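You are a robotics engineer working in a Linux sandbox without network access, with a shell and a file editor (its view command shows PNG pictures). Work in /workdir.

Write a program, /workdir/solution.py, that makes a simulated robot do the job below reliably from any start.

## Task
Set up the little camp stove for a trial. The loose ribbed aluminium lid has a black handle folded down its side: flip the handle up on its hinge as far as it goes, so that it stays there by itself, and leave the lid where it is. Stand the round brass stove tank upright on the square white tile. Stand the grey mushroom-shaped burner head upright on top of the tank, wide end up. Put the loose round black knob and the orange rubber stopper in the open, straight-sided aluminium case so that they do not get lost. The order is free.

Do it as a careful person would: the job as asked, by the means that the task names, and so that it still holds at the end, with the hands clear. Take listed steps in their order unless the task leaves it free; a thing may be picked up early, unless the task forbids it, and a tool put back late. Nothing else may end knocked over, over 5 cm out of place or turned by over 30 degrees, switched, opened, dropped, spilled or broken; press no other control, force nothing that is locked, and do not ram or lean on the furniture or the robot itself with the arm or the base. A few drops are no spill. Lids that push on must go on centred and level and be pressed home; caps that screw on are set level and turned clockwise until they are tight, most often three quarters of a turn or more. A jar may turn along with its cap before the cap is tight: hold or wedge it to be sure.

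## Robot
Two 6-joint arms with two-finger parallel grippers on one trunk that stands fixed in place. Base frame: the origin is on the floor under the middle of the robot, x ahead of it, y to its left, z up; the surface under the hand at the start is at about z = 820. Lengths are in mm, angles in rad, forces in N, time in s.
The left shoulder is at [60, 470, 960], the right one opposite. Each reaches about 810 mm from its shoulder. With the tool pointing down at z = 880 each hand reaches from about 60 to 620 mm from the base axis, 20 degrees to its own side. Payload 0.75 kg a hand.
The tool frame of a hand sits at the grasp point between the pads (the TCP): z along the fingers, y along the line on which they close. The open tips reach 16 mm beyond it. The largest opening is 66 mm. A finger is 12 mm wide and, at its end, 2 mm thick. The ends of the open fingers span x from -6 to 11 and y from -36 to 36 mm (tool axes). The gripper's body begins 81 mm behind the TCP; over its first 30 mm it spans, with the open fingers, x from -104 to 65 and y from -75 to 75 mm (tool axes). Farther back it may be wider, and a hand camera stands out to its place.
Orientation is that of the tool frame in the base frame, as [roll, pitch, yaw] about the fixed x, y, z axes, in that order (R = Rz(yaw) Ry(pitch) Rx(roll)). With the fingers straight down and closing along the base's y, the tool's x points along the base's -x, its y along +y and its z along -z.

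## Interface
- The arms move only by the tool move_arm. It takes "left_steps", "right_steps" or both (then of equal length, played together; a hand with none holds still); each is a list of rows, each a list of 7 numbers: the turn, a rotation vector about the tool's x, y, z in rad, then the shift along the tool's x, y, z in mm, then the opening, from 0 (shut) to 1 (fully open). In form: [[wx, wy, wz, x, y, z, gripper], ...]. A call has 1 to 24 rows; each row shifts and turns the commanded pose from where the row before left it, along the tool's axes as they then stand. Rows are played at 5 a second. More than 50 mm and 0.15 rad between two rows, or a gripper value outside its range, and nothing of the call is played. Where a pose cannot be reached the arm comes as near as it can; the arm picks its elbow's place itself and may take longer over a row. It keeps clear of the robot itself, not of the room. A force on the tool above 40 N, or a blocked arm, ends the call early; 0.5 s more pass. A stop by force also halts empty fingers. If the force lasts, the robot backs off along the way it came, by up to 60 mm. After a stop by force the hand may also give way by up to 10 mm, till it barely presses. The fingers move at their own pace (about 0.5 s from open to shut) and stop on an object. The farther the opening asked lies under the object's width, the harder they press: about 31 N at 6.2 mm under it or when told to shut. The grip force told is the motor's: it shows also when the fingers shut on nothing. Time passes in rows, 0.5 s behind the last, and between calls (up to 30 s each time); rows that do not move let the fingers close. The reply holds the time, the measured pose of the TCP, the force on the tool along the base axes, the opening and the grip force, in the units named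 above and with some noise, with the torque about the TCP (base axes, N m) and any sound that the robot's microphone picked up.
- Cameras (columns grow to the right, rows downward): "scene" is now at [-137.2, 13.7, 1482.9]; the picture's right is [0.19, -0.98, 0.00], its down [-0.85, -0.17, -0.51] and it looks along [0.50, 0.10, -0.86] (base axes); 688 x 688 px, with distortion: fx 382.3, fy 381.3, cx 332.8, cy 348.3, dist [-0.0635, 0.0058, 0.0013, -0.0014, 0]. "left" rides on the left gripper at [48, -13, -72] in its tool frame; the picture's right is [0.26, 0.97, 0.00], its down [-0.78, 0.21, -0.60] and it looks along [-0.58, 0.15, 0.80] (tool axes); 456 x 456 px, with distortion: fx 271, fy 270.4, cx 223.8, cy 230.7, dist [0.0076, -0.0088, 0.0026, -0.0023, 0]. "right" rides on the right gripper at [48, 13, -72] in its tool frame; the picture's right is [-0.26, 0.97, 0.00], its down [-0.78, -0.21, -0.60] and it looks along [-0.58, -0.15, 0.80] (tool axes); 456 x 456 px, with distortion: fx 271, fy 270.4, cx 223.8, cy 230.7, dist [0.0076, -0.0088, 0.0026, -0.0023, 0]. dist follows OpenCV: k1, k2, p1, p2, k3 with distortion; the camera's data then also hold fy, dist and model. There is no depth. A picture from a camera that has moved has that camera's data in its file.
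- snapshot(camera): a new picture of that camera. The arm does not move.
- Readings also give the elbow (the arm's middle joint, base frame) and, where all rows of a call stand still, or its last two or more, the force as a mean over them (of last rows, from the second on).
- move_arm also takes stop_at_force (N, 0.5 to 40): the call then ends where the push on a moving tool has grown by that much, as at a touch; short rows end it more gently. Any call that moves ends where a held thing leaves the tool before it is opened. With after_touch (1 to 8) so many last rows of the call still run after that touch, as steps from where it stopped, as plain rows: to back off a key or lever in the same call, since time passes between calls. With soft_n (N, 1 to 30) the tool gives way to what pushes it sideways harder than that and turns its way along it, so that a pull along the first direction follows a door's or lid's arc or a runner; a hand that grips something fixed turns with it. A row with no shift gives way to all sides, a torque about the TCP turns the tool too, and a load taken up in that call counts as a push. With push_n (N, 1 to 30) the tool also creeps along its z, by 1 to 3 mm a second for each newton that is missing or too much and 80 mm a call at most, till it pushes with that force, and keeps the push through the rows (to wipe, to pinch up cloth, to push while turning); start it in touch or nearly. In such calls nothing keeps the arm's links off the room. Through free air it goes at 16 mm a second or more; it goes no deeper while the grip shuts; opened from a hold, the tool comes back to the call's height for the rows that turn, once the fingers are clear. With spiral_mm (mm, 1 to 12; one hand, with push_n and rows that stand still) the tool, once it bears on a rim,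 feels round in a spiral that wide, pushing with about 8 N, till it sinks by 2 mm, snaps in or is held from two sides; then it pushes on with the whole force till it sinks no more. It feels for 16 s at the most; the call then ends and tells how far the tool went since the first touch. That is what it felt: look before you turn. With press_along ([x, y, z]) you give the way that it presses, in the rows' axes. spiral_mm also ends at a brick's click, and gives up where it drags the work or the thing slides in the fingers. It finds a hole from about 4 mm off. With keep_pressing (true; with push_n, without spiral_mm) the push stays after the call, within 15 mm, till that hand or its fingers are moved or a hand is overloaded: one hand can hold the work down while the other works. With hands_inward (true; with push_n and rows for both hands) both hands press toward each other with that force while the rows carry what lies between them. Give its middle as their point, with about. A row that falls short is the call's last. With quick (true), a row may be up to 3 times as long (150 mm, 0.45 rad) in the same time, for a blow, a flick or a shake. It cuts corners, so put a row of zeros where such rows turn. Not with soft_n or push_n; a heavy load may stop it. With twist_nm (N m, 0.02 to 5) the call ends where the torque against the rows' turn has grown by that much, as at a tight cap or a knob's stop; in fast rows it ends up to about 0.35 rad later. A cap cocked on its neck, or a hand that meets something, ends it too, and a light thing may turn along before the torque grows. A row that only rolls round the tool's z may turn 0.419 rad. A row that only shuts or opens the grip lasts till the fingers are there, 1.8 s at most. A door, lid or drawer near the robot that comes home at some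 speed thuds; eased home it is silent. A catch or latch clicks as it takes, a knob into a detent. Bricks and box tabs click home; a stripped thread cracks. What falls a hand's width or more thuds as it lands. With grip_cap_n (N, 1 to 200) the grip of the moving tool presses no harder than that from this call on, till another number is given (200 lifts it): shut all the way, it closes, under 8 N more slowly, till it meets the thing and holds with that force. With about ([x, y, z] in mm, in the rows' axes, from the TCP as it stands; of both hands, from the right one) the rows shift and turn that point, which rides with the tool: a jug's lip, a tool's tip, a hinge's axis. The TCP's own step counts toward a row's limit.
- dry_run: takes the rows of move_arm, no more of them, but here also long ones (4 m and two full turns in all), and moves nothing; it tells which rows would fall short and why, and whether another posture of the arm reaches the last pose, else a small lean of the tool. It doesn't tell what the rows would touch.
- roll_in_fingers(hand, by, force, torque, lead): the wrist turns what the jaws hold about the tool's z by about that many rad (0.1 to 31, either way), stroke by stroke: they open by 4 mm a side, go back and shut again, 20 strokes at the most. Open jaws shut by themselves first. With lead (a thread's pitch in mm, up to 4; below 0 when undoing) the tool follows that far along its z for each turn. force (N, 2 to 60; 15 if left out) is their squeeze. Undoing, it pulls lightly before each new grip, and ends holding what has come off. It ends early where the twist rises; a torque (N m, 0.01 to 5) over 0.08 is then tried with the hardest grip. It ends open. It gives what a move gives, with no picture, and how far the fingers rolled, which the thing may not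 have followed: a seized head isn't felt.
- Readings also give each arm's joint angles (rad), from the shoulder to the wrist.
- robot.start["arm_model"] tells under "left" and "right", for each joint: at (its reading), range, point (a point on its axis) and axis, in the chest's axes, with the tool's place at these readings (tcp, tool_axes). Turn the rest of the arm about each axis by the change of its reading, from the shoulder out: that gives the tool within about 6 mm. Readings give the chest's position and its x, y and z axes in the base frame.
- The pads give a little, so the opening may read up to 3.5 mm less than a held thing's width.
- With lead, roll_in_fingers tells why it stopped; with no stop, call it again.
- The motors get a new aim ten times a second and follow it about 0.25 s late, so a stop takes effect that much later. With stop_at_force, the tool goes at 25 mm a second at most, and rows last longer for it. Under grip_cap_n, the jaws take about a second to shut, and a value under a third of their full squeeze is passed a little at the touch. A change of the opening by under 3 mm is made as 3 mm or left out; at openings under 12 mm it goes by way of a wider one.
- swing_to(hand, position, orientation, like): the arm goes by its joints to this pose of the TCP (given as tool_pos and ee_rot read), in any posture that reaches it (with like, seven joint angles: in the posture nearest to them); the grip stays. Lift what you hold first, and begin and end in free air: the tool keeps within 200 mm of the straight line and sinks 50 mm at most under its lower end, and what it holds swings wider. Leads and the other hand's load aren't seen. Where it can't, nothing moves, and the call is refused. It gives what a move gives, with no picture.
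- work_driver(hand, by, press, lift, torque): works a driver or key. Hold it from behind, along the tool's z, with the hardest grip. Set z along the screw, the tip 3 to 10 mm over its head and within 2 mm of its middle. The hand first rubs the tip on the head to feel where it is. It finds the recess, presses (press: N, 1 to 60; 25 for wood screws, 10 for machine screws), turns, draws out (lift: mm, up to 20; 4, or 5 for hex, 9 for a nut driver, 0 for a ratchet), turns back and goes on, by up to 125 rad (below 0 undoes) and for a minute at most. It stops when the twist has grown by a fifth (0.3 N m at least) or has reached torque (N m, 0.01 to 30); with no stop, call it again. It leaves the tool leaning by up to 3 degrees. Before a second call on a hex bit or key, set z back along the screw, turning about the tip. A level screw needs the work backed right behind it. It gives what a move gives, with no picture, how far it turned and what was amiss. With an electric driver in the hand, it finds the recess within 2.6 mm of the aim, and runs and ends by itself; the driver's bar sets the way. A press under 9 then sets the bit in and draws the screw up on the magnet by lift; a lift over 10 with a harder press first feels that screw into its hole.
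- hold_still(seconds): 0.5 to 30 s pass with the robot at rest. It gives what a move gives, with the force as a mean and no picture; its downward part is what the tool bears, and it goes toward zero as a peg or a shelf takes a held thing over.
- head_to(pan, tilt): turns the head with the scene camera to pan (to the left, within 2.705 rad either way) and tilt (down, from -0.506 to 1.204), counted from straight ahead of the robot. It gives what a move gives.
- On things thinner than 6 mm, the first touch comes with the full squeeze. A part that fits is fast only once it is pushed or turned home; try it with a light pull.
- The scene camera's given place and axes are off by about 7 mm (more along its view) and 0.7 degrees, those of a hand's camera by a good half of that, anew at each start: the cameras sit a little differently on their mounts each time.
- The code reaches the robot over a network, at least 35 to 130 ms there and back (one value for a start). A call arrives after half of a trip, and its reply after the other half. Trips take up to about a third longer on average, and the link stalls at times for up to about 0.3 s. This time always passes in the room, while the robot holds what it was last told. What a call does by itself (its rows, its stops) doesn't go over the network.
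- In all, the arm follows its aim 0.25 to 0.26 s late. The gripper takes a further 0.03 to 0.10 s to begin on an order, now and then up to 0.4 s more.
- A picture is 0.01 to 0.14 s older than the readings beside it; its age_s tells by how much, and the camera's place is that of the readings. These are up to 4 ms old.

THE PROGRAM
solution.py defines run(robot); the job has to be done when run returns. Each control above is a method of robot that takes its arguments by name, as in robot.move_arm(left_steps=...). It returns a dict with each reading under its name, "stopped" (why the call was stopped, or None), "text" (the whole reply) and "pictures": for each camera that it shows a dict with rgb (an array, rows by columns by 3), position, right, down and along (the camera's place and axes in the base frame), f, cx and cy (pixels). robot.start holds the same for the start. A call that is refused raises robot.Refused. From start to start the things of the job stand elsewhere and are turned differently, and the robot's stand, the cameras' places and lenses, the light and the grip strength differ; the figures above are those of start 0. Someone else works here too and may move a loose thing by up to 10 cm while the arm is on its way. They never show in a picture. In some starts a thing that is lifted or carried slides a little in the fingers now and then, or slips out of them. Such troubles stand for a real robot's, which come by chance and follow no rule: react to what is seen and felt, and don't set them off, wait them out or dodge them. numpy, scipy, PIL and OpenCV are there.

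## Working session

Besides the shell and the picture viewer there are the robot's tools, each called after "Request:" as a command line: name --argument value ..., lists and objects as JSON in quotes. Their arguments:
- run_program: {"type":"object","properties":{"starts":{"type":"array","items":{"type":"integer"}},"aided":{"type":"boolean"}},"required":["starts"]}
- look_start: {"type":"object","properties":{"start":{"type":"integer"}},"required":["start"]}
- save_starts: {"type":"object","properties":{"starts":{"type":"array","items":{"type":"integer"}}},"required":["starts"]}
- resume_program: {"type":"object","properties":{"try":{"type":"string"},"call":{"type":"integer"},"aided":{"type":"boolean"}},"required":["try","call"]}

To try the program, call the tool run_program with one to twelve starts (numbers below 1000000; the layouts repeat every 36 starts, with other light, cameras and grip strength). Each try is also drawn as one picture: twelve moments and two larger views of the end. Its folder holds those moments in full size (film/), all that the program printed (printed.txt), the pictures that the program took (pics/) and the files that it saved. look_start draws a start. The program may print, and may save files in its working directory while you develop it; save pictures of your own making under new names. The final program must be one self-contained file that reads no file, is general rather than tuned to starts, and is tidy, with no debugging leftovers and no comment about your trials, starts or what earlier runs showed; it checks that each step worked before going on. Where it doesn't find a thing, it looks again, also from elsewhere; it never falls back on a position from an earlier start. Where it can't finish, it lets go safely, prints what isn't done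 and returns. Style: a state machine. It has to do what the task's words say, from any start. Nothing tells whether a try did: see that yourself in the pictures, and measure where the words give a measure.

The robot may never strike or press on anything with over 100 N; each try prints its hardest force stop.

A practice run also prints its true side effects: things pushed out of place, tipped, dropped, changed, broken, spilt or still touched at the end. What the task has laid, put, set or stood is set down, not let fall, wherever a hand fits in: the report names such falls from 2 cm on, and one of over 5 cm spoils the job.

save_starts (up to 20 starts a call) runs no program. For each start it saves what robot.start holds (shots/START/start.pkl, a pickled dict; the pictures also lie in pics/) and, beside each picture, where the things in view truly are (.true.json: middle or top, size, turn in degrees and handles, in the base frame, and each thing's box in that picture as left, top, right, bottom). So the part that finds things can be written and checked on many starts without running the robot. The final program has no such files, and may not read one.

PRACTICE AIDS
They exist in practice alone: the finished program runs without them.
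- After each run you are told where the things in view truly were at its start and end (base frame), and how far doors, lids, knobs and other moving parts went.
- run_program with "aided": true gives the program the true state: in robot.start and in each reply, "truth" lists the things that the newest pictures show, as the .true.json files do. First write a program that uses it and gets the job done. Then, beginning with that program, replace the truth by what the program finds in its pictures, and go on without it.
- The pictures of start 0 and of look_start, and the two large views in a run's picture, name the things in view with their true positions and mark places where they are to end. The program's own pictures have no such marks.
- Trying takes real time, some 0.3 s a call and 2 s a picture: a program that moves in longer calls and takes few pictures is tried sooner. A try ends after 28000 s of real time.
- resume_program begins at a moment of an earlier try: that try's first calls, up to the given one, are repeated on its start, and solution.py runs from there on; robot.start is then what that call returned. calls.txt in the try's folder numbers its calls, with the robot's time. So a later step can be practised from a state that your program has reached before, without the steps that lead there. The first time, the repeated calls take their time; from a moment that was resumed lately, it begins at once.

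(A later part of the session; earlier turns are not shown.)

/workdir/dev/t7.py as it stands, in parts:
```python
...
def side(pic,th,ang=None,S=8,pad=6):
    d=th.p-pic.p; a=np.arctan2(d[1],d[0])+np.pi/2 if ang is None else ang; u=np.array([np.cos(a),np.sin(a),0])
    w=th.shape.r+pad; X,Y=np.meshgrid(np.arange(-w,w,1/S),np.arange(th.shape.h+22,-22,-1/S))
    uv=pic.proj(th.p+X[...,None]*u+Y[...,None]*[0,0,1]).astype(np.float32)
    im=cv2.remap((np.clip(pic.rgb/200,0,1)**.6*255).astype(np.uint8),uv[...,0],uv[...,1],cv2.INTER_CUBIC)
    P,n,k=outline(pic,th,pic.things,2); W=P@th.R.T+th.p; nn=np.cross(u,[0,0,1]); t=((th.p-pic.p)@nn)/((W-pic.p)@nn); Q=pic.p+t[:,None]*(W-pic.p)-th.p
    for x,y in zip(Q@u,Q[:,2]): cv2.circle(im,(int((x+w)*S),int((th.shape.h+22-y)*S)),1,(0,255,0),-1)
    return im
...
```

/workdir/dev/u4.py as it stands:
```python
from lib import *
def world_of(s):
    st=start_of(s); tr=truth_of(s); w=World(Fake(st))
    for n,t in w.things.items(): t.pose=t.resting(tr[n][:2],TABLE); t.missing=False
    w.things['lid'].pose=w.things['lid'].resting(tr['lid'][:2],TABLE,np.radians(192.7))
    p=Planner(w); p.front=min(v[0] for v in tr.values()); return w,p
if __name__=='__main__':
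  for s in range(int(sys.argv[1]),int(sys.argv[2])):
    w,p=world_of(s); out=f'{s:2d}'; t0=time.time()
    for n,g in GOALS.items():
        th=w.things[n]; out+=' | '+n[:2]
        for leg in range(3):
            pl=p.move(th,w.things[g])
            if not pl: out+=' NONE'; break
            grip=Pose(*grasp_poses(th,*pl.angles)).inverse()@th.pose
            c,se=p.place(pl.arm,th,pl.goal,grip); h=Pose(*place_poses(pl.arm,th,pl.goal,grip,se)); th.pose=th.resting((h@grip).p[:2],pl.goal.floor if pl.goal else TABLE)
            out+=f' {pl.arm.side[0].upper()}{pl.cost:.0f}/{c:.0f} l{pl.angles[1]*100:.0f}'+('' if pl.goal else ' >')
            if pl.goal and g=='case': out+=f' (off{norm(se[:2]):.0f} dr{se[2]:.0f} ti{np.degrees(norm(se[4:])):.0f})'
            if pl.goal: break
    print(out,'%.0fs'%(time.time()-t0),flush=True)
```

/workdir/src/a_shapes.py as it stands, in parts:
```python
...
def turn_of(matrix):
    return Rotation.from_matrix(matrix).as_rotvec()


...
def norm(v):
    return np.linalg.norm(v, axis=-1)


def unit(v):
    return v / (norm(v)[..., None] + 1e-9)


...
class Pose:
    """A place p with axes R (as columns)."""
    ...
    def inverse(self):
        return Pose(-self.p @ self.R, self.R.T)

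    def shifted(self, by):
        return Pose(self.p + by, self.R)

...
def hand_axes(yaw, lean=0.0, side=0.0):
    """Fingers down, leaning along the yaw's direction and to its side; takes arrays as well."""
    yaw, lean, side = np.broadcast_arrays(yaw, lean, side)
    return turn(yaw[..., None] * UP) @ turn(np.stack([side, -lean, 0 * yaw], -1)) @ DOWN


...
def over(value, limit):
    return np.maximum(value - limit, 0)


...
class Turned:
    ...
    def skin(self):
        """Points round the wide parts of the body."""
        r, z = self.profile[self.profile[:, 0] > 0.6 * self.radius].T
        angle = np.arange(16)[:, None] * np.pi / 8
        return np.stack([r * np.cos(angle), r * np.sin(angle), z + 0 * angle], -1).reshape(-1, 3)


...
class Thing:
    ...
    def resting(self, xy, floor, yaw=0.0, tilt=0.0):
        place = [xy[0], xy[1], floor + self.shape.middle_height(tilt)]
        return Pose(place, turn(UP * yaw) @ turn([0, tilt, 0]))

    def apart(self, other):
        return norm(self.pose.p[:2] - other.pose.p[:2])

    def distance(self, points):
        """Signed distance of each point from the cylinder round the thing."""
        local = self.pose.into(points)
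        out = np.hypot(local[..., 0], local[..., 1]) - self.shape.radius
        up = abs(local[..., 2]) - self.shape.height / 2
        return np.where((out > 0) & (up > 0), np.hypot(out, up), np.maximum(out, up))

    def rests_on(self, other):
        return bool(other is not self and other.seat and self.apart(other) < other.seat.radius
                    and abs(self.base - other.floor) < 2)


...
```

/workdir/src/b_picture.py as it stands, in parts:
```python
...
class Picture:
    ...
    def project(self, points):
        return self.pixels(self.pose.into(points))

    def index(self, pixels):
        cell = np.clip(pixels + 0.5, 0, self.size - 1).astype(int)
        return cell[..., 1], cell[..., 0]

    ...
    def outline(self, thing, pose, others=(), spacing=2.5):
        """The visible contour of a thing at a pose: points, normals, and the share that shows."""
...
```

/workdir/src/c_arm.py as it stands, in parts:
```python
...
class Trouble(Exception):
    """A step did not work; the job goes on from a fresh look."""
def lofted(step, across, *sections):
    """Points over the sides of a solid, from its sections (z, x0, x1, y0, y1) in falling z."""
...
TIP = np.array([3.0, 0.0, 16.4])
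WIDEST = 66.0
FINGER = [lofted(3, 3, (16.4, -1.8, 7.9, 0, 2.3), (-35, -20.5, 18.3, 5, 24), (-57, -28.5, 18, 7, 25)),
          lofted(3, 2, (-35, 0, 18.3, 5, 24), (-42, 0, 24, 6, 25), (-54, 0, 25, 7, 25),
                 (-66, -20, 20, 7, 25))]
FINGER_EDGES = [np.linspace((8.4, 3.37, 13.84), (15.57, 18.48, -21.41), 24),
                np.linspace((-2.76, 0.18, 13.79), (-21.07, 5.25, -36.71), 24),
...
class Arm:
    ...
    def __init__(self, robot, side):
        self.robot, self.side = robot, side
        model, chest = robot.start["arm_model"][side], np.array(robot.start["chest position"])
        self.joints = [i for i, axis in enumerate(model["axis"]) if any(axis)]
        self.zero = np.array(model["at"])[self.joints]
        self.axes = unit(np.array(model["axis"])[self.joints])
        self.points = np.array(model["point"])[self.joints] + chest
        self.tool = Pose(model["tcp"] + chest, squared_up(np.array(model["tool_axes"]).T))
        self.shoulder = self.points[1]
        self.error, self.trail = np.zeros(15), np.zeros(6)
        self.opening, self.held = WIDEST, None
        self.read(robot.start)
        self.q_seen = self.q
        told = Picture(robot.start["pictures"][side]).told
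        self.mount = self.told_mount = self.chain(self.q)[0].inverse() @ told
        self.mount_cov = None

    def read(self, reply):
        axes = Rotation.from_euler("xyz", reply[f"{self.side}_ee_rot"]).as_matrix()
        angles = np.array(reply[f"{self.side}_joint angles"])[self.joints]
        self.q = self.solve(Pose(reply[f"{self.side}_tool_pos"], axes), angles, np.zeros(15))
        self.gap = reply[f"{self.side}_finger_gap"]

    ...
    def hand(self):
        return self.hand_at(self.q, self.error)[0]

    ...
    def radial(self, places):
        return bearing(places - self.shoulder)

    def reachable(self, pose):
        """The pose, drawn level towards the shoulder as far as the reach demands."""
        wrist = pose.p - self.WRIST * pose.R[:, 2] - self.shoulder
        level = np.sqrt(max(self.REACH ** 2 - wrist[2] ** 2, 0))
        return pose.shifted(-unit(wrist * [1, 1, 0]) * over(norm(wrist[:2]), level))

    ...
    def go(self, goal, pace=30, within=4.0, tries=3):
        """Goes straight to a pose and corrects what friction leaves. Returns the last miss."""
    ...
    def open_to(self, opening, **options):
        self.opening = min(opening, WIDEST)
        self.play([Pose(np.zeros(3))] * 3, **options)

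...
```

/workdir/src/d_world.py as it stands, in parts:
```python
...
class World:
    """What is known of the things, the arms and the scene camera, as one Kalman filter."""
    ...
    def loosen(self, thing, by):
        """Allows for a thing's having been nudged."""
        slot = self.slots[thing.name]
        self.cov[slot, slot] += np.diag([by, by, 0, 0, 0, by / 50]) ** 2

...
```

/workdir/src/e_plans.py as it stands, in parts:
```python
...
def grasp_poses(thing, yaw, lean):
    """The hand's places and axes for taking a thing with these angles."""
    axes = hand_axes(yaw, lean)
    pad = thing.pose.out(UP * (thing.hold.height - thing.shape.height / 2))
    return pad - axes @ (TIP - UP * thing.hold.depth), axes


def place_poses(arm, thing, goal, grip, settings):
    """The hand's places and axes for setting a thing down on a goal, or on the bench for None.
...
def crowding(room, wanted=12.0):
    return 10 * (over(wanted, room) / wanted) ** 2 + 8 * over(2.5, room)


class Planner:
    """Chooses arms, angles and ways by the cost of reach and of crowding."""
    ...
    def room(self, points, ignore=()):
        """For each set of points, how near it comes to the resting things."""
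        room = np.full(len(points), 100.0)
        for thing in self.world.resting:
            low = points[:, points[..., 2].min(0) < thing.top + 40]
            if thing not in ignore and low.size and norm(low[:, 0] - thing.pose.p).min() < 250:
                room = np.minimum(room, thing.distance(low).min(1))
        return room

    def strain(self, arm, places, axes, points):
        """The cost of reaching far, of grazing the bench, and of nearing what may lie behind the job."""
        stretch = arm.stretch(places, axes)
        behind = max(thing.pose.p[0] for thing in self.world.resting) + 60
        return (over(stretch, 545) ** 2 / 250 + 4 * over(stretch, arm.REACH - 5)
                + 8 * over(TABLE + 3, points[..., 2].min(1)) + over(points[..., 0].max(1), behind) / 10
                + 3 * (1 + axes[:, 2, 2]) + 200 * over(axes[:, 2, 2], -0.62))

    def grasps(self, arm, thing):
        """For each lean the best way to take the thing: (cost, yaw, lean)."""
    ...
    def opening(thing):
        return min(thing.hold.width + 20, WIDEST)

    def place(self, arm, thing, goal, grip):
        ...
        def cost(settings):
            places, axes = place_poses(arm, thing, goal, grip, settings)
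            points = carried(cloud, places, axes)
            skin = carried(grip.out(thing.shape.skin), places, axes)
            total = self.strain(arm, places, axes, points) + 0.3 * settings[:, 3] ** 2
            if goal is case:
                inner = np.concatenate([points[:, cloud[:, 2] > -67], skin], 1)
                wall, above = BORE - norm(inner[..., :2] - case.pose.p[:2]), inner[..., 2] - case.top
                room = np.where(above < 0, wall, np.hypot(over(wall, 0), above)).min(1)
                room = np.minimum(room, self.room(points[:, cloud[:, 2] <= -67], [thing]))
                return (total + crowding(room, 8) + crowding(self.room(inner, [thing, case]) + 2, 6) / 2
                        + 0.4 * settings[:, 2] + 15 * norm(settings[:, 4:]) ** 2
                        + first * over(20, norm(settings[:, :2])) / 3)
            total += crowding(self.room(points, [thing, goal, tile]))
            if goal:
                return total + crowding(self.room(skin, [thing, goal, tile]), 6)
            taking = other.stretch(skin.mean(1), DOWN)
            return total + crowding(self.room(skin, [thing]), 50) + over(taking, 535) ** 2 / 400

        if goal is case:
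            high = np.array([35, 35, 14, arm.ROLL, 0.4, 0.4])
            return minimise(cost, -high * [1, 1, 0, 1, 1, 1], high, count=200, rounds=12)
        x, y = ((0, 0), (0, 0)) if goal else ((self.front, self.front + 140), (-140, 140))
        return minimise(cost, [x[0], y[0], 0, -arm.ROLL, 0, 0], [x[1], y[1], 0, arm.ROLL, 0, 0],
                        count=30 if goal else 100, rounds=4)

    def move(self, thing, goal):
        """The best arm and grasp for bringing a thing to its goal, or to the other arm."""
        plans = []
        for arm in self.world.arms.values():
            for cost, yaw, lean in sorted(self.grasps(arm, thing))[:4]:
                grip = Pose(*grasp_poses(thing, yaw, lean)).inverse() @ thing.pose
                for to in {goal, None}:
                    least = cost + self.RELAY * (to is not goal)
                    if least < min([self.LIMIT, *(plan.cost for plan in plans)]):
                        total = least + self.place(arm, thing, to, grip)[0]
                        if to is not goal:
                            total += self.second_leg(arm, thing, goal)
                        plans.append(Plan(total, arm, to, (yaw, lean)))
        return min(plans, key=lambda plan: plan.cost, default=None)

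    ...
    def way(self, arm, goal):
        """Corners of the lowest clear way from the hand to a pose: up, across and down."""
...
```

```bash
cd /workdir; kill -- -$(cat /tmp/bash_jobs.1000/39dae6cce13e/pid); pkill -f u4.py; python3 - <<'E'
s=open('src/c_arm.py').read()
a=s.index('FINGER = [lofted'); b=s.index('FINGER_EDGES')
s=s[:a]+'''WEDGE = (16.4, -1.8, 7.9, 0, 2.3), (-35, -20.5, 18.3, 5, 24), (-57, -28.5, 18, 7, 25)
KNUCKLE = (-35, 0, 18.3, 5, 24), (-42, 0, 24, 6, 25), (-54, 0, 25, 7, 25), (-66, -20, 20, 7, 25)
FINGER = [np.r_[lofted(3.5, 2, *WEDGE), lofted(12, 3, *WEDGE)], lofted(4, 2, *KNUCKLE)]
'''+s[b:]
open('src/c_arm.py','w').write(s)
s=open('src/e_plans.py').read()
s=s.replace("+ 3 * (1 + axes[:, 2, 2])","+ 25 * (1 + axes[:, 2, 2])")
s=s.replace("sorted(self.grasps(arm, thing))[:4]","sorted(self.grasps(arm, thing))[:2]").replace("for to in {goal, None}:","for to in (goal, None) if goal else (None,):")
s=s.replace("count=200, rounds=12","count=120, rounds=12")
s=s.replace('''            low = points[:, points[..., 2].min(0) < thing.top + 40]
            if thing not in ignore and low.size and norm(low[:, 0] - thing.pose.p).min() < 250:
                room = np.minimum(room, thing.distance(low).min(1))
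''','''            near = thing.distance(np.clip(thing.pose.p, low, high)) < 60
            if thing not in ignore and near.any():
                room = np.minimum(room, thing.distance(points[:, near]).min(1))
''').replace("room = np.full(len(points), 100.0)","room, low, high = np.full(len(points), 60.0), points.min(0), points.max(0)")
s=s.replace("+ 0.4 * settings[:, 2] + 15 * norm(settings[:, 4:]) ** 2","+ fall / 3 + 4 * over(fall, 15) + 15 * norm(settings[:, 4:]) ** 2")
s=s.replace("""                return (total + crowding(room, 8)""","""                fall = skin[..., 2].mean(1) - case.floor - thing.shape.skin[:, 2].mean() - thing.shape.height / 2
                return (total + crowding(room, 8)""")
open('src/e_plans.py','w').write(s)
E
cat > src/f_job.py <<'E'
# ---------------------------------------------------------------- the job

class Job:
    """The state machine: each state does one step, checks it, and returns the next state."""
    MOST_TROUBLES = 14

    def __init__(self, robot):
        self.robot, self.world = robot, World(robot)
        self.things, self.planner = self.world.things, Planner(self.world)
        self.arm = self.thing = self.plan = None
        self.troubles = 0

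    def run(self):
        state = self.begin
        while state:
            try:
                state = state()
            except (Trouble, self.robot.Refused) as trouble:
                print(f"{state.__name__}: {trouble}")
                self.troubles += 1
                state = self.recover

    # ---- helpers

    def look(self, *needed):
        """Looks with the working hand, which must see these things."""
        picture = self.world.look(self.arm.side)
        for thing in needed:
            if thing not in self.world.seen:
                raise Trouble(f"the {thing.name} is not seen")
        return picture

    def travel(self, arm, goal, within=4.0):
        pace = 18 if arm.held else 32
        *corners, goal = self.planner.way(arm, goal)
        for corner in corners:
            if norm(corner.p - arm.hand.p) > 5 and norm(corner.p - goal.p) > 5:
                arm.go(corner, pace, within=8, tries=2)
        arm.go(goal, pace, within)

    def park(self, arm):
        place = np.array([240, np.sign(arm.shoulder[1]) * 430, TABLE + 240])
        if norm(arm.hand.p - place) > 60:
            self.travel(arm, Pose(place, hand_axes(arm.radial(place))), within=20)

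    def home_in(self, target, back, within, *needed):
        """Brings the hand to target() shifted by back, looking anew till it is there."""
        for _ in range(4):
            before = target().shifted(back)
            if self.arm.go(before, 10, within) > 8:
                raise Trouble("the hand is held up")
            self.look(*needed)
            after = self.arm.reachable(target().shifted(back))
            if norm(after.p - before.p) > 15:
                raise Trouble("something has moved")
            miss = after.p - self.arm.hand.p
            if norm(np.cross(miss, unit(back))) < 1.5 * within and norm(miss) < 4:
                return

    def undone(self):
        """The names of the things that are not yet as they should be."""
        names = []
        for name, goal in GOALS.items():
            thing, goal = self.things[name], self.things[goal]
            placed = thing.pose and goal.pose and not thing.missing and thing.rests_on(goal)
            if not (placed and (goal.name == "case" or thing.upright and thing.apart(goal) < 13)):
                names.append(name)
        return names

    # ---- states

    def begin(self):
        for camera in ("scene", "left", "right"):
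            self.world.look(camera, self.robot.start["pictures"][camera])
        return self.survey

    def survey(self):
        for arm in self.world.arms.values():
            self.park(arm)
        self.world.look("scene")
        self.planner.front = min(self.planner.front, *(thing.pose.p[0] for thing in self.world.resting))
        return self.choose

    def choose(self):
        if self.troubles > self.MOST_TROUBLES:
            return self.finish
        for name in self.undone():
            self.thing = self.things[name]
            self.plan = self.planner.move(self.thing, self.things[GOALS[name]])
            if self.plan and self.plan.cost < Planner.LIMIT:
                self.arm = self.plan.arm
                return self.approach
        return self.finish

    def grasp_pose(self):
        return Pose(*grasp_poses(self.thing, *self.plan.angles))

    def approach(self):
        arm, thing, planned = self.arm, self.thing, self.grasp_pose()
        arm.opening = Planner.opening(thing)
        back = -planned.R[:, 2]
        clear = (thing.top - planned.out(TIP)[2]) / back[2]
        self.travel(arm, planned.shifted(back * (clear + 75)))
        self.look(thing)
        if norm(self.grasp_pose().p - planned.p) > 15:
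            return self.choose
        self.home_in(self.grasp_pose, back * (clear + 30), 2.0, thing)
        self.home_in(self.grasp_pose, back * min(clear + 6, 34), 0.6 if thing.name == "tank" else 1.0, thing)
        return self.grasp

    def grasp(self):
        arm, thing = self.arm, self.thing
        if arm.go(self.grasp_pose(), 8, within=1.2) > 4:
            raise Trouble(f"the fingers do not get round the {thing.name}")
        arm.open_to(0)
        if not thing.hold.width - 7 < arm.gap < thing.hold.width + 2:
            raise Trouble(f"the fingers have not closed on the {thing.name}")
        thing.grip = arm.hand.inverse() @ thing.pose
        thing.grip.p[1] = 0
        arm.held, thing.holder = thing, arm
        arm.go(arm.hand.shifted(UP * 15), 8)
        self.look(thing)
        return self.carry

    def place_pose(self):
        return Pose(*place_poses(self.arm, self.thing, self.plan.goal, self.thing.grip, self.settings))

    def carry(self):
        arm, thing, goal = self.arm, self.thing, self.plan.goal
        cost, self.settings = self.planner.place(arm, thing, goal, thing.grip)
        planned = self.place_pose()
        self.back = -planned.R[:, 2] if goal and goal.name == "case" else UP
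        self.travel(arm, planned.shifted(self.back * (100 if goal and goal.name == "case" else 30)))
        self.look(thing, *[goal] if goal else [])
        if norm(self.place_pose().p - planned.p) > 15:
            return self.carry
        return self.set_down

    def set_down(self):
        arm, thing, goal = self.arm, self.thing, self.plan.goal
        if goal and goal.name == "case":
            for height in (70, 35, 14):
                self.home_in(self.place_pose, self.back * height, 0.8, thing)
        else:
            self.home_in(self.place_pose, UP * 8, 0.7 if goal and goal.name == "tank" else 1.5, thing)
        arm.go(self.place_pose().shifted(-UP * 1.0), 5, within=1.2, tries=3)
        return self.release

    def release(self):
        arm, thing, goal = self.arm, self.thing, self.plan.goal
        pose = arm.hand @ thing.grip
        arm.open_to(thing.hold.width + (3.5 if goal and goal.name == "case" else 12))
        arm.held = thing.holder = None
        self.world.put(thing, thing.resting(pose.p, goal.floor if goal else TABLE), 4)
        if goal:
            self.world.loosen(goal, 1.5)
        back = -arm.hand.R[:, 2]
        arm.go(arm.hand.shifted(back * 30), 8, tries=1)
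        arm.go(arm.hand.shifted(back * 55), 20, tries=1)
        arm.open_to(WIDEST)
        self.look()
        return self.survey

    def recover(self):
        if self.troubles > 3:
            return self.finish
        arm = self.arm
        arm.held = self.thing.holder = None
        arm.open_to(WIDEST)
        arm.go(arm.hand.shifted(-arm.hand.R[:, 2] * 70), 10, tries=1)
        return self.survey

    def finish(self):
        for name in self.undone():
            print(f"not done: the {name}")


def run(robot):
    Job(robot).run()
E
cat > dev/devtail.py <<'E'


# ================================================================ development only
import pickle as _pickle, time as _time, traceback as _tb
np.set_printoptions(linewidth=200, suppress=True, precision=1)
_NAMES={'small brass stove tank':'tank','stove burner head':'head','rubber stopper':'stopper','stove knob':'knob','ribbed stove case':'case','ribbed stove case cover':'lid','glue drip tile':'tile','stove case handle':'handle'}
_LOG=open('log.txt','w'); _TRUTH={}
def _p(*a): print(*a,file=_LOG,flush=True)
class _Proxy:
    def __init__(s,r): s._r=r; s.start=r.start; s.Refused=r.Refused; s.log=[]; s.t=0; s.n=0
    def __getattr__(s,name):
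        def call(**k):
            rep=getattr(s._r,name)(**k); s.log.append((name,k,rep)); s.t=rep.get('t',s.t); s.n+=1
            for t in rep.get('truth') or []:
                if t['name'] in _NAMES: _TRUTH[_NAMES[t['name']]]=t
            if 'ound' in rep.get('text','') and 'sound' in rep['text'].lower(): _p('   SOUND',[l for l in rep['text'].split('\n') if 'sound' in l.lower()])
            return rep
        return call
def _wrap(cls,name,after):
    f=getattr(cls,name)
    def g(self,*a,**k):
        r=f(self,*a,**k); after(self,r,*a,**k); return r
    g.__name__=name; setattr(cls,name,g)
def _fit(w,r,*a,**k): w._sup=getattr(w,'_sup',[])+[r.support]
_wrap(World,'fit',_fit)
def _looked(w,pic,camera,data=None):
    s=' ; '.join(' '.join(f'{t.name[:2]}{v*100:.0f}' for t,v in x.items()) for x in w._sup[:1]+w._sup[1:][-1:]); w._sup=[]
    a=w.arms.get(camera); x=''
    if a and a.held: x=f' grip {a.held.grip.p} tilt {np.degrees(a.held.tilt):.1f} sup {pic._gs:.2f}'
    _p(f'  #{w.robot.n} look {camera}: {s}{x}',*(['MISSING']+m if (m:=[n for n,t in w.things.items() if t.missing]) else []))
    im=(255*(pic.rgb/255.)**.7).astype(np.uint8); solids=[t for t in w.things.values() if t.pose]
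    for t in solids:
        for u,v in pic.project(pic.outline(t,t.pose,solids,4)[0]): cv2.circle(im,(int(u+.5),int(v+.5)),0,(255,0,0) if t.missing else (0,255,0),-1)
    cv2.imwrite(f'ov{w.robot.n:03d}_{camera}.jpg',im[...,::-1],[1,93])
_wrap(World,'look',_looked)
def _pf(pic,r,*a,**k): pic._gs=max(r[1],getattr(pic,'_gs',0))
_wrap(Picture,'fit',_pf)
def _went(a,r,*x,**k): _p(f'    #{a.robot.n} {a.side[0]} at {a.hand.p} miss {a.reachable(x[0][-1]).p-a.hand.p} ang {np.degrees(norm(turn_of(x[0][-1].R@a.hand.R.T))):.1f} gap {a.gap} F {a.robot.log[-1][2][a.side+"_wrist_force"]}')
_wrap(Arm,'follow',_went)
def _state(name):
    f=getattr(Job,name)
    def g(self):
        _p(f'#{self.robot.n} t={self.robot.t} cpu={_time.process_time():.0f} {name.upper()}',self.thing.name if self.thing else '')
        if name=='approach': _p('   plan',round(self.plan.cost,1),self.plan.arm.side,self.plan.goal and self.plan.goal.name,np.degrees(self.plan.angles))
        if name=='set_down': _p('   settings',self.settings[:3],np.degrees(self.settings[3:]))
        if name=='choose':
            _p('   est ',' '.join(f'{n[:2]}{t.pose.p}' for n,t in self.things.items() if t.pose))
            if _TRUTH: _p('   true',' '.join(f'{n[:2]}{np.array(_TRUTH[n]["centre"])}' for n in self.things if n in _TRUTH))
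        try: return f(self)
        except Exception as e: _p('   TROUBLE',repr(e)); raise
    g.__name__=name; setattr(Job,name,g)
for _n in STATES_: _state(_n)
def run(robot):
    r=_Proxy(robot); t0=_time.time()
    try: Job(r).run()
    finally:
        _pickle.dump((r.start,r.log),open('log.pkl','wb')); print('calls',r.n,'t',r.t,'real %.0f cpu %.0f'%(_time.time()-t0,_time.process_time()))
E
cat > build.py <<'E'
import glob,sys,re
src=''.join(open(f).read() for f in sorted(glob.glob('/workdir/src/*.py')))
if 'final' not in sys.argv:
    states=re.findall(r'^    def (\w+)\(self\):',src[src.index('# ---- states'):],re.M)
    src+=open('/workdir/dev/devtail.py').read().replace('STATES_',repr(states))
    for extra in sys.argv[1:]: src+=open(extra).read()
open('/workdir/solution.py','w').write(src); compile(src,'solution.py','exec'); print(src.count('\n'),'lines')
E
python3 build.py; cd dev; OMP_NUM_THREADS=1 python3 u4.py 0 2;OMP_NUM_THREADS=1 python3 u4.py 18 19
```

```text
1363 lines
 0 | ta L1/0 l15 | kn L19/15 l60 (off15 dr8 ti22) | st L7/6 l0 (off18 dr4 ti11) | he L0/0 l0 8s
 1 | ta L2/1 l30 | kn R19/19 l0 (off18 dr10 ti18) | st L8/5 l45 (off19 dr7 ti6) | he L1/1 l0 6s
18 | ta L3/1 l30 | kn R29/29 l0 (off25 dr8 ti25) | st L11/9 l30 (off24 dr10 ti8) | he L0/0 l0 10s
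```

Request:
run_program --starts '[0,1]' --aided true

```text
start 0: the program ran to its end; ended at 338 s after 234 calls; force stops 0; side effects: ribbed tin handle was not taken as far as it goes; picture: runs/007_start0/film.png
truly, at the start (base frame, mm): stove case handle middle [338.0, -112.0, 860.0], turned to -0.0 degrees (shut 0.0, open 90.0); stove knob middle [276.0, -152.0, 829.0], turned -54.0 degrees; ribbed stove case middle [410.0, 80.0, 857.0], turned -90.0 degrees; rubber stopper middle [324.0, 62.0, 833.0], turned 178.0 degrees; small brass stove tank middle [262.0, -49.0, 853.0], turned 86.0 degrees; glue drip tile middle [365.0, 348.0, 823.0], turned -160.0 degrees; stove burner head middle [351.0, 210.0, 845.0], turned 55.0 degrees; ribbed stove case cover middle [390.0, -100.0, 849.0], turned -90.0 degrees; pump plunger middle [530.0, 0.0, 830.0], slid to 0.0 (shut 0.0, open 90.0); brass hand pump middle [530.0, 70.0, 830.0], turned 90.0 degrees; wire brush middle [450.0, -320.0, 840.0], turned -82.0 degrees; lighter trigger middle [574.0, -9.0, 829.0], slid to -0.0 (shut 0.0, open 9.0); filler cap middle [563.0, 397.0, 968.0], turned -90.0 degrees; long gas lighter middle [586.0, -33.0, 829.0], turned -90.0 degrees; fuel valve wheel middle [654.0, 324.0, 989.0], turned to 0.0 degrees (shut 0.0, open 180.0)
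truly, at the end (base frame, mm): stove case handle middle [338.0, -112.0, 860.0], turned to -0.0 degrees (shut 0.0, open 90.0); stove knob middle [466.0, 118.0, 833.0], turned 25.0 degrees; ribbed stove case middle [444.0, 102.0, 857.0], turned -84.0 degrees; rubber stopper middle [438.0, 93.0, 837.0], turned 110.0 degrees; small brass stove tank middle [366.0, 347.0, 859.0], turned 139.0 degrees; glue drip tile middle [365.0, 348.0, 823.0], turned -160.0 degrees; stove burner head middle [368.0, 347.0, 917.0], turned 76.0 degrees; wire brush middle [450.0, -320.0, 840.0], turned -82.0 degrees; filler cap middle [563.0, 397.0, 968.0], turned -90.0 degrees; looped generator tube middle [630.0, 396.0, 1069.0], turned -90.0 degrees; generator jam nut middle [642.0, 393.0, 1023.0], turned to 0.0 degrees (shut 0.0, open 1440.0); lantern mantle middle [651.0, 424.0, 1089.0], turned -90.0 degrees; lantern mantle middle [651.0, 381.0, 1088.0], turned -90.0 degrees; ribbed stove case cover middle [390.0, -100.0, 849.0], turned -90.0 degrees; pressure lantern middle [640.0, 400.0, 1052.0], turned -90.0 degrees; fuel valve wheel middle [654.0, 324.0, 989.0], turned to 0.0 degrees (shut 0.0, open 180.0)
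truly, parts that move: stove case handle turns from 0 (shut) to 90 (open) degrees: -0 at the start, -0 to -0 on the way, -0 at the end; pump plunger slides from 0 (shut) to 90 (open) mm: 0 at the start, 0 to 0 on the way, 0 at the end; lighter trigger slides from 0 (shut) to 9 (open) mm: -0 at the start, -0 to -0 on the way, -0 at the end; fuel valve wheel turns from 0 (shut) to 180 (open) degrees: 0 at the start, 0 to 0 on the way, 0 at the end; generator jam nut turns from 0 (shut) to 1440 (open) degrees: 0 at the start, 0 to 0 on the way, 0 at the end; lantern bail turns from 0 (shut) to 160 (open) degrees: -0 at the start, -0 to -0 on the way, -0 at the end
carry: the left arm stopped: stopped in row 15 (left hand): the held thing left the tool; the commanded pose is now the measured one
calls 234 t 338.1 real 461 cpu 46

start 1: the program ran to its end; ended at 332 s after 212 calls; force stops 0; side effects: ribbed tin was pushed out of place; ribbed tin was dropped, not set down; ribbed tin handle was not taken as far as it goes; picture: runs/007_start1/film.png
truly, at the start (base frame, mm): stove case handle middle [338.0, -211.0, 860.0], turned to -0.0 degrees (shut 0.0, open 90.0); stove knob middle [295.0, -179.0, 829.0], turned 124.0 degrees; ribbed stove case middle [402.0, 42.0, 857.0], turned -83.0 degrees; rubber stopper middle [332.0, -87.0, 833.0], turned -157.0 degrees; small brass stove tank middle [267.0, -92.0, 853.0], turned -2.0 degrees; glue drip tile middle [432.0, 281.0, 823.0], turned 71.0 degrees; stove burner head middle [257.0, 67.0, 845.0], turned -84.0 degrees; ribbed stove case cover middle [390.0, -200.0, 849.0], turned -90.0 degrees; brass hand pump middle [530.0, -30.0, 830.0], turned 90.0 degrees; filler cap middle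 [563.0, 297.0, 968.0], turned -90.0 degrees; pump plunger middle [530.0, -100.0, 830.0], slid to 0.0 (shut 0.0, open 90.0); wire brush middle [450.0, -420.0, 840.0], turned -82.0 degrees; fuel valve wheel middle [654.0, 224.0, 989.0], turned to 0.0 degrees (shut 0.0, open 180.0); lighter trigger middle [574.0, -109.0, 829.0], slid to -0.0 (shut 0.0, open 9.0); long gas lighter middle [586.0, -133.0, 829.0], turned -90.0 degrees; looped generator tube middle [630.0, 296.0, 1069.0], turned -90.0 degrees
truly, at the end (base frame, mm): stove case handle middle [338.0, -211.0, 860.0], turned to -0.0 degrees (shut 0.0, open 90.0); stove knob middle [213.0, -308.0, 842.0], turned 60.0 degrees; ribbed stove case middle [232.0, -297.0, 857.0], turned -111.0 degrees; rubber stopper middle [326.0, -170.0, 832.0], turned 161.0 degrees; small brass stove tank middle [431.0, 281.0, 859.0], turned 15.0 degrees; glue drip tile middle [432.0, 281.0, 823.0], turned 71.0 degrees; stove burner head middle [257.0, 67.0, 845.0], turned -84.0 degrees; brass hand pump middle [530.0, -30.0, 830.0], turned 90.0 degrees; pump plunger middle [530.0, -100.0, 830.0], slid to 0.0 (shut 0.0, open 90.0); wire brush middle [450.0, -420.0, 840.0], turned -82.0 degrees; filler cap middle [563.0, 297.0, 968.0], turned -90.0 degrees; ribbed stove case cover middle [390.0, -200.0, 849.0], turned -90.0 degrees; long gas lighter middle [586.0, -133.0, 829.0], turned -90.0 degrees; lighter trigger middle [574.0, -109.0, 829.0], slid to -0.0 (shut 0.0, open 9.0); looped generator tube middle [630.0, 296.0, 1069.0], turned -90.0 degrees; lantern mantle middle [651.0, 281.0, 1088.0], turned -90.0 degrees
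truly, parts that move: stove case handle turns from 0 (shut) to 90 (open) degrees: -0 at the start, -0 to -0 on the way, -0 at the end; pump plunger slides from 0 (shut) to 90 (open) mm: 0 at the start, 0 to 0 on the way, 0 at the end; fuel valve wheel turns from 0 (shut) to 180 (open) degrees: 0 at the start, 0 to 0 on the way, 0 at the end; lighter trigger slides from 0 (shut) to 9 (open) mm: -0 at the start, -0 to -0 on the way, -0 at the end; generator jam nut turns from 0 (shut) to 1440 (open) degrees: 0 at the start, 0 to 0 on the way, 0 at the end; lantern bail turns from 0 (shut) to 160 (open) degrees: -0 at the start, -0 to -0 on the way, -0 at the end
approach: the hand is held up
carry: the case is not seen
carry: the case is not seen
approach: the stopper is not seen
not done: the knob
not done: the stopper
not done: the head
calls 212 t 331.5 real 479 cpu 51
```

```bash
cd /workdir; ls runs/007_start0 | tr '\n' ' '; grep -v '^    #' runs/007_start0/log.txt | cut -c1-170
```

```text
calls.txt film film.png log.pkl log.txt ov000_left.jpg ov000_right.jpg ov000_scene.jpg ov005_scene.jpg ov008_left.jpg ov011_left.jpg ov015_left.jpg ov019_left.jpg ov023_left.jpg ov027_left.jpg ov035_left.jpg ov041_scene.jpg ov043_left.jpg ov046_left.jpg ov050_left.jpg ov057_left.jpg ov063_left.jpg ov065_left.jpg ov073_left.jpg ov075_scene.jpg ov080_left.jpg ov084_left.jpg ov088_left.jpg ov092_left.jpg ov100_left.jpg ov103_left.jpg ov107_left.jpg ov111_left.jpg ov115_left.jpg ov123_left.jpg ov126_scene.jpg ov128_left.jpg ov130_left.jpg ov134_left.jpg ov136_left.jpg ov142_left.jpg ov147_left.jpg ov151_left.jpg ov155_left.jpg ov159_left.jpg ov163_left.jpg ov167_left.jpg ov171_left.jpg ov175_left.jpg ov179_left.jpg ov183_left.jpg ov187_left.jpg ov191_left.jpg ov199_left.jpg ov202_scene.jpg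 ov204_left.jpg ov206_left.jpg ov210_left.jpg ov217_left.jpg ov220_left.jpg ov224_left.jpg ov232_left.jpg ov234_scene.jpg pics printed.txt solution.py #0 t=0 cpu=1 BEGIN 
  #0 look scene:  ; he85
  #0 look left: ti100 ta99 li100 ca87 st100 he97
  #0 look right: ta92 li92 ca84 st100 kn100
#0 t=0 cpu=10 SURVEY 
  #5 look scene: ti100 ta100 li91 ca77 st100 kn97 he87
#5 t=22.3 cpu=10 CHOOSE 
   est  ti[362.5 355.9 823. ] ta[261.1 -41.5 853. ] li[389.  -91.7 848.3] ca[407.9  86.9 857.5] st[322.4  70.  832.9] kn[ 275.1 -143.8  829. ] he[349.2 217.2 845. ]
   true ti[365. 348. 823.] ta[262. -49. 853.] li[ 390. -100.  849.] ca[410.  80. 857.] st[324.  62. 833.] kn[ 276. -152.  829.] he[351. 210. 845.]
#5 t=22.3 cpu=11 APPROACH tank
   plan 0.6 left tile [-68.5   8.6]
#5 t=22.3 cpu=11 GRASP_POSE tank
  #8 look left: ta98 li88 st100 kn94
#8 t=29.3 cpu=11 GRASP_POSE tank
#8 t=29.3 cpu=11 GRASP_POSE tank
  #11 look left: ta96 li81 st100 kn100
#11 t=32.8 cpu=12 GRASP_POSE tank
#11 t=32.8 cpu=12 GRASP_POSE tank
  #15 look left: ta94 li78 kn94
#15 t=37.5 cpu=12 GRASP_POSE tank
#15 t=37.5 cpu=12 GRASP_POSE tank
  #19 look left: ta95 li72 kn96
#19 t=40.9 cpu=12 GRASP_POSE tank
#19 t=40.9 cpu=12 GRASP_POSE tank
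  #23 look left: ta94 li77 kn96
#23 t=44.4 cpu=13 GRASP_POSE tank
#23 t=44.4 cpu=13 GRASP_POSE tank
  #27 look left: ta95 li77 kn97
#27 t=47.8 cpu=13 GRASP_POSE tank
#27 t=47.8 cpu=13 GRASP tank
#27 t=47.8 cpu=13 GRASP_POSE tank
  #35 look left: li100 kn95 grip [ 2.3 -0.1  3.2] tilt 0.4 sup 0.93
#35 t=57.8 cpu=14 CARRY tank
#35 t=57.8 cpu=14 PLACE_POSE tank
   TROUBLE Trouble('the left arm stopped: stopped in row 15 (left hand): the held thing left the tool; the commanded pose is now the measured one')
#37 t=64.3 cpu=14 RECOVER tank
#39 t=68.9 cpu=14 SURVEY tank
  #41 look scene: ti100 ta0 li93 ca80 st14 kn97 he90 ; st80
#41 t=73.0 cpu=16 CHOOSE tank
   est  ti[360.  354.2 823. ] ta[242.1  71.4 853. ] li[388.9 -93.3 848.4] ca[407.   85.5 857.5] st[338.9  61.4 832.8] kn[ 276.  -145.9  829. ] he[347.3 215.3 845. ]
   true ti[365. 348. 823.] ta[243.  65. 853.] li[ 390. -100.  849.] ca[410.  80. 857.] st[341.  55. 833.] kn[ 276. -152.  829.] he[351. 210. 845.]
#41 t=73.0 cpu=16 APPROACH tank
   plan 0.0 left tile [-65.5   0. ]
#41 t=73.0 cpu=16 GRASP_POSE tank
  #43 look left: ta94 li94 ca71 st100 kn98 he100
#43 t=79.4 cpu=16 GRASP_POSE tank
#43 t=79.4 cpu=16 GRASP_POSE tank
  #46 look left: ta98 li92 st100 kn99
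#46 t=83.2 cpu=17 GRASP_POSE tank
#46 t=83.2 cpu=17 GRASP_POSE tank
  #50 look left: ta90 li92 kn94
#50 t=87.8 cpu=17 GRASP_POSE tank
#50 t=87.8 cpu=17 GRASP tank
#50 t=87.8 cpu=17 GRASP_POSE tank
  #57 look left: li83 kn95 grip [1.5 0.  1.8] tilt 0.3 sup 0.94
#57 t=96.3 cpu=18 CARRY tank
#57 t=96.3 cpu=18 PLACE_POSE tank
  #63 look left: ti100 grip [1.6 0.  1.7] tilt 0.3 sup 0.94
#63 t=108.0 cpu=18 PLACE_POSE tank
#63 t=108.0 cpu=18 SET_DOWN tank
   settings [0. 0. 0.] [-2.7  0.   0. ]
#63 t=108.0 cpu=18 PLACE_POSE tank
  #65 look left: ti100 grip [1.6 0.  1.7] tilt 0.3 sup 0.90
#65 t=109.8 cpu=18 PLACE_POSE tank
#65 t=109.8 cpu=18 PLACE_POSE tank
#68 t=113.6 cpu=18 RELEASE tank
  #73 look left: ti99 ta86 he95
#73 t=119.8 cpu=19 SURVEY tank
  #75 look scene: ti100 ta98 li92 ca82 st100 kn97 he88
#75 t=122.8 cpu=20 CHOOSE tank
   est  ti[362.2 353.1 823. ] ta[363.9 352.9 859. ] li[389.8 -94.  848.4] ca[407.9  84.6 857.5] st[339.6  60.4 832.9] kn[ 275.8 -146.5  829. ] he[349.  214.9 845. ]
   true ti[365. 348. 823.] ta[366. 347. 859.] li[ 390. -100.  849.] ca[410.  80. 857.] st[341.  55. 833.] kn[ 276. -152.  829.] he[351. 210. 845.]
#75 t=122.8 cpu=25 APPROACH knob
   plan 17.9 left case [-70.7  25.8]
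#75 t=122.8 cpu=25 GRASP_POSE knob
  #80 look left: li83 kn91
#80 t=138.4 cpu=26 GRASP_POSE knob
#80 t=138.4 cpu=26 GRASP_POSE knob
  #84 look left: li78 kn85
#84 t=142.9 cpu=26 GRASP_POSE knob
#84 t=142.9 cpu=26 GRASP_POSE knob
  #88 look left: li67 kn82
#88 t=146.9 cpu=26 GRASP_POSE knob
#88 t=146.9 cpu=26 GRASP_POSE knob
  #92 look left: kn85
#92 t=150.6 cpu=27 GRASP_POSE knob
#92 t=150.6 cpu=27 GRASP knob
#92 t=150.6 cpu=27 GRASP_POSE knob
  #100 look left: li71 grip [ 3.6  0.1 12.1] tilt 0.6 sup 0.85
#100 t=160.5 cpu=27 CARRY knob
#100 t=160.5 cpu=28 PLACE_POSE knob
  #103 look left: li70 ca89 st99 grip [ 3.8  0.2 11.7] tilt 18.5 sup 0.85
#103 t=168.7 cpu=28 PLACE_POSE knob
#103 t=168.7 cpu=28 SET_DOWN knob
   settings [11.2  0.4  9.3] [ -3.3 -17.1   8.6]
#103 t=168.7 cpu=28 PLACE_POSE knob
  #107 look left: ca83 st100 grip [ 3.8  0.1 11.7] tilt 19.1 sup 0.87
#107 t=173.6 cpu=28 PLACE_POSE knob
#107 t=173.6 cpu=28 PLACE_POSE knob
  #111 look left: ca81 st100 grip [ 3.8  0.1 11.7] tilt 19.0 sup 0.87
#111 t=177.6 cpu=29 PLACE_POSE knob
#111 t=177.6 cpu=29 PLACE_POSE knob
  #115 look left: ca82 st100 grip [ 3.8  0.2 11.7] tilt 19.6 sup 0.87
#115 t=181.5 cpu=29 PLACE_POSE knob
#115 t=181.5 cpu=29 PLACE_POSE knob
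#118 t=186.1 cpu=29 RELEASE knob
  #123 look left: ca5 st18 kn30 ;  MISSING case stopper knob
#123 t=197.0 cpu=31 SURVEY knob
  #126 look scene: ti100 ta100 li93 ca16 st100 kn26 he88 ; kn88
#126 t=204.5 cpu=32 CHOOSE knob
   est  ti[362.5 353.1 823. ] ta[364.5 353.1 859. ] li[389.5 -94.7 848.4] ca[440.2 101.2 857.5] st[339.3  59.9 832.9] kn[463.3 120.1 830.5] he[349.1 214.7 845. ]
   true ti[365. 348. 823.] ta[366. 347. 859.] li[ 390. -100.  849.] ca[442.  98. 857.] st[338.  54. 833.] kn[463. 112. 833.] he[351. 210. 845.]
#126 t=204.5 cpu=34 APPROACH stopper
   plan 4.6 left case [-11.1   0. ]
#126 t=204.5 cpu=34 GRASP_POSE stopper
  #128 look left: li73 ca86 st97 kn81 he99
#128 t=212.2 cpu=34 GRASP_POSE stopper
#128 t=212.2 cpu=34 GRASP_POSE stopper
  #130 look left: ca89 st100
#130 t=214.8 cpu=34 GRASP_POSE stopper
#130 t=214.8 cpu=34 GRASP_POSE stopper
  #134 look left: ca85 st100
#134 t=218.7 cpu=34 GRASP_POSE stopper
#134 t=218.7 cpu=34 GRASP_POSE stopper
  #136 look left: ca97 st99
#136 t=219.9 cpu=34 GRASP_POSE stopper
#136 t=219.9 cpu=34 GRASP stopper
#136 t=219.9 cpu=34 GRASP_POSE stopper
  #142 look left: ca98 grip [ 3.2  0.5 16.1] tilt 1.2 sup 0.86
#142 t=227.0 cpu=35 CARRY stopper
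#142 t=227.0 cpu=35 PLACE_POSE stopper
  #147 look left: li80 ca91 kn29 ; kn72 grip [ 2.8  0.5 16.8] tilt 10.5 sup 0.88
#147 t=237.7 cpu=36 PLACE_POSE stopper
#147 t=237.7 cpu=36 SET_DOWN stopper
   settings [-4.7 -8.   0.2] [-53.5  10.3  -4.4]
#147 t=237.7 cpu=36 PLACE_POSE stopper
  #151 look left: li82 ca93 kn86 grip [ 2.6  0.5 17. ] tilt 10.9 sup 0.86
#151 t=242.5 cpu=36 PLACE_POSE stopper
#151 t=242.5 cpu=37 PLACE_POSE stopper
  #155 look left: li80 ca91 kn85 grip [ 2.5  0.5 17.1] tilt 10.9 sup 0.86
#155 t=245.9 cpu=37 PLACE_POSE stopper
#155 t=245.9 cpu=37 PLACE_POSE stopper
  #159 look left: li84 ca94 kn92 grip [ 2.6  0.5 17. ] tilt 11.7 sup 0.86
#159 t=249.3 cpu=37 PLACE_POSE stopper
#159 t=249.3 cpu=37 PLACE_POSE stopper
  #163 look left: li82 ca93 kn88 grip [ 2.6  0.5 17. ] tilt 11.3 sup 0.86
#163 t=252.7 cpu=38 PLACE_POSE stopper
#163 t=252.7 cpu=38 PLACE_POSE stopper
  #167 look left: li70 ca92 kn83 grip [ 2.7  0.4 16.8] tilt 11.8 sup 0.93
#167 t=257.1 cpu=38 PLACE_POSE stopper
#167 t=257.1 cpu=38 PLACE_POSE stopper
  #171 look left: li80 ca92 kn88 grip [ 2.8  0.4 16.7] tilt 11.7 sup 0.93
#171 t=260.5 cpu=38 PLACE_POSE stopper
#171 t=260.5 cpu=38 PLACE_POSE stopper
  #175 look left: li78 ca94 kn88 grip [ 2.8  0.4 16.7] tilt 11.2 sup 0.93
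#175 t=263.9 cpu=39 PLACE_POSE stopper
#175 t=263.9 cpu=39 PLACE_POSE stopper
  #179 look left: ca91 kn67 grip [ 3.   0.6 16.4] tilt 10.0 sup 0.91
#179 t=268.1 cpu=39 PLACE_POSE stopper
#179 t=268.1 cpu=39 PLACE_POSE stopper
  #183 look left: ca93 kn80 grip [ 2.7  0.5 16.9] tilt 10.7 sup 0.84
#183 t=271.5 cpu=40 PLACE_POSE stopper
#183 t=271.5 cpu=40 PLACE_POSE stopper
  #187 look left: ca93 kn76 grip [ 3.7  0.7 17.8] tilt 10.6 sup 0.93
#187 t=274.9 cpu=40 PLACE_POSE stopper
#187 t=274.9 cpu=40 PLACE_POSE stopper
  #191 look left: ca93 kn86 grip [ 2.9  0.5 19.3] tilt 11.6 sup 0.87
#191 t=278.3 cpu=40 PLACE_POSE stopper
#191 t=278.3 cpu=40 PLACE_POSE stopper
#194 t=282.7 cpu=40 RELEASE stopper
  #199 look left: li78 ca71 st100 kn53
#199 t=289.3 cpu=41 SURVEY stopper
  #202 look scene: ti100 ta100 li96 ca74 st0 kn57 he86 ; ti100 ta100 li96 ca74 kn57 he86
#202 t=295.9 cpu=42 CHOOSE stopper
   est  ti[362.9 352.5 823. ] ta[365.3 352.7 859. ] li[389.7 -96.2 848.5] ca[442.5 104.3 857.2] st[437.2  95.4 833.9] kn[464.3 118.4 830.4] he[349.8 213.9 845. ]
   true ti[365. 348. 823.] ta[366. 347. 859.] li[ 390. -100.  849.] ca[444. 102. 857.] st[438.  93. 837.] kn[466. 118. 833.] he[351. 210. 845.]
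#202 t=295.9 cpu=42 APPROACH head
   plan 0.0 left tank [-41.5   0. ]
#202 t=295.9 cpu=42 GRASP_POSE head
  #204 look left: ti100 ta86 ca96 st100 kn62 he93
#204 t=300.4 cpu=43 GRASP_POSE head
#204 t=300.4 cpu=43 GRASP_POSE head
  #206 look left: ti100 ca97 he88
#206 t=303.3 cpu=43 GRASP_POSE head
#206 t=303.3 cpu=43 GRASP_POSE head
  #210 look left: ti100 ca94 he84
#210 t=307.3 cpu=43 GRASP_POSE head
#210 t=307.3 cpu=43 GRASP head
#210 t=307.3 cpu=43 GRASP_POSE head
  #217 look left: ca95 grip [ 4.2 -0.  16.4] tilt 0.2 sup 0.80
#217 t=315.6 cpu=43 CARRY head
#217 t=315.6 cpu=44 PLACE_POSE head
  #220 look left: ti100 ta82 grip [ 4.5 -0.1 16.9] tilt 1.0 sup 0.95
#220 t=320.9 cpu=44 PLACE_POSE head
#220 t=320.9 cpu=44 SET_DOWN head
   settings [0. 0. 0.] [-0.  0.  0.]
#220 t=320.9 cpu=44 PLACE_POSE head
  #224 look left: ti100 ta87 grip [ 4.4 -0.1 17.1] tilt 0.1 sup 0.94
#224 t=324.8 cpu=44 PLACE_POSE head
#224 t=324.8 cpu=44 PLACE_POSE head
#227 t=328.6 cpu=44 RELEASE head
  #232 look left: ti100 ta85 he95
#232 t=335.2 cpu=45 SURVEY head
  #234 look scene: ti100 ta100 li93 ca77 st0 kn60 he96 ; ti100 ta100 li93 ca77 kn60 he96
#234 t=338.1 cpu=46 CHOOSE head
   est  ti[363.6 352.2 823. ] ta[365.1 351.7 859. ] li[389.9 -96.1 848.5] ca[443.1 104.4 857.2] st[437.5  95.4 833.9] kn[464.5 119.2 830.4] he[366.6 351.6 917. ]
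   true ti[365. 348. 823.] ta[366. 347. 859.] li[ 390. -100.  849.] ca[444. 102. 857.] st[438.  93. 837.] kn[466. 118. 833.] he[368. 347. 917.]
#234 t=338.1 cpu=46 FINISH head
```

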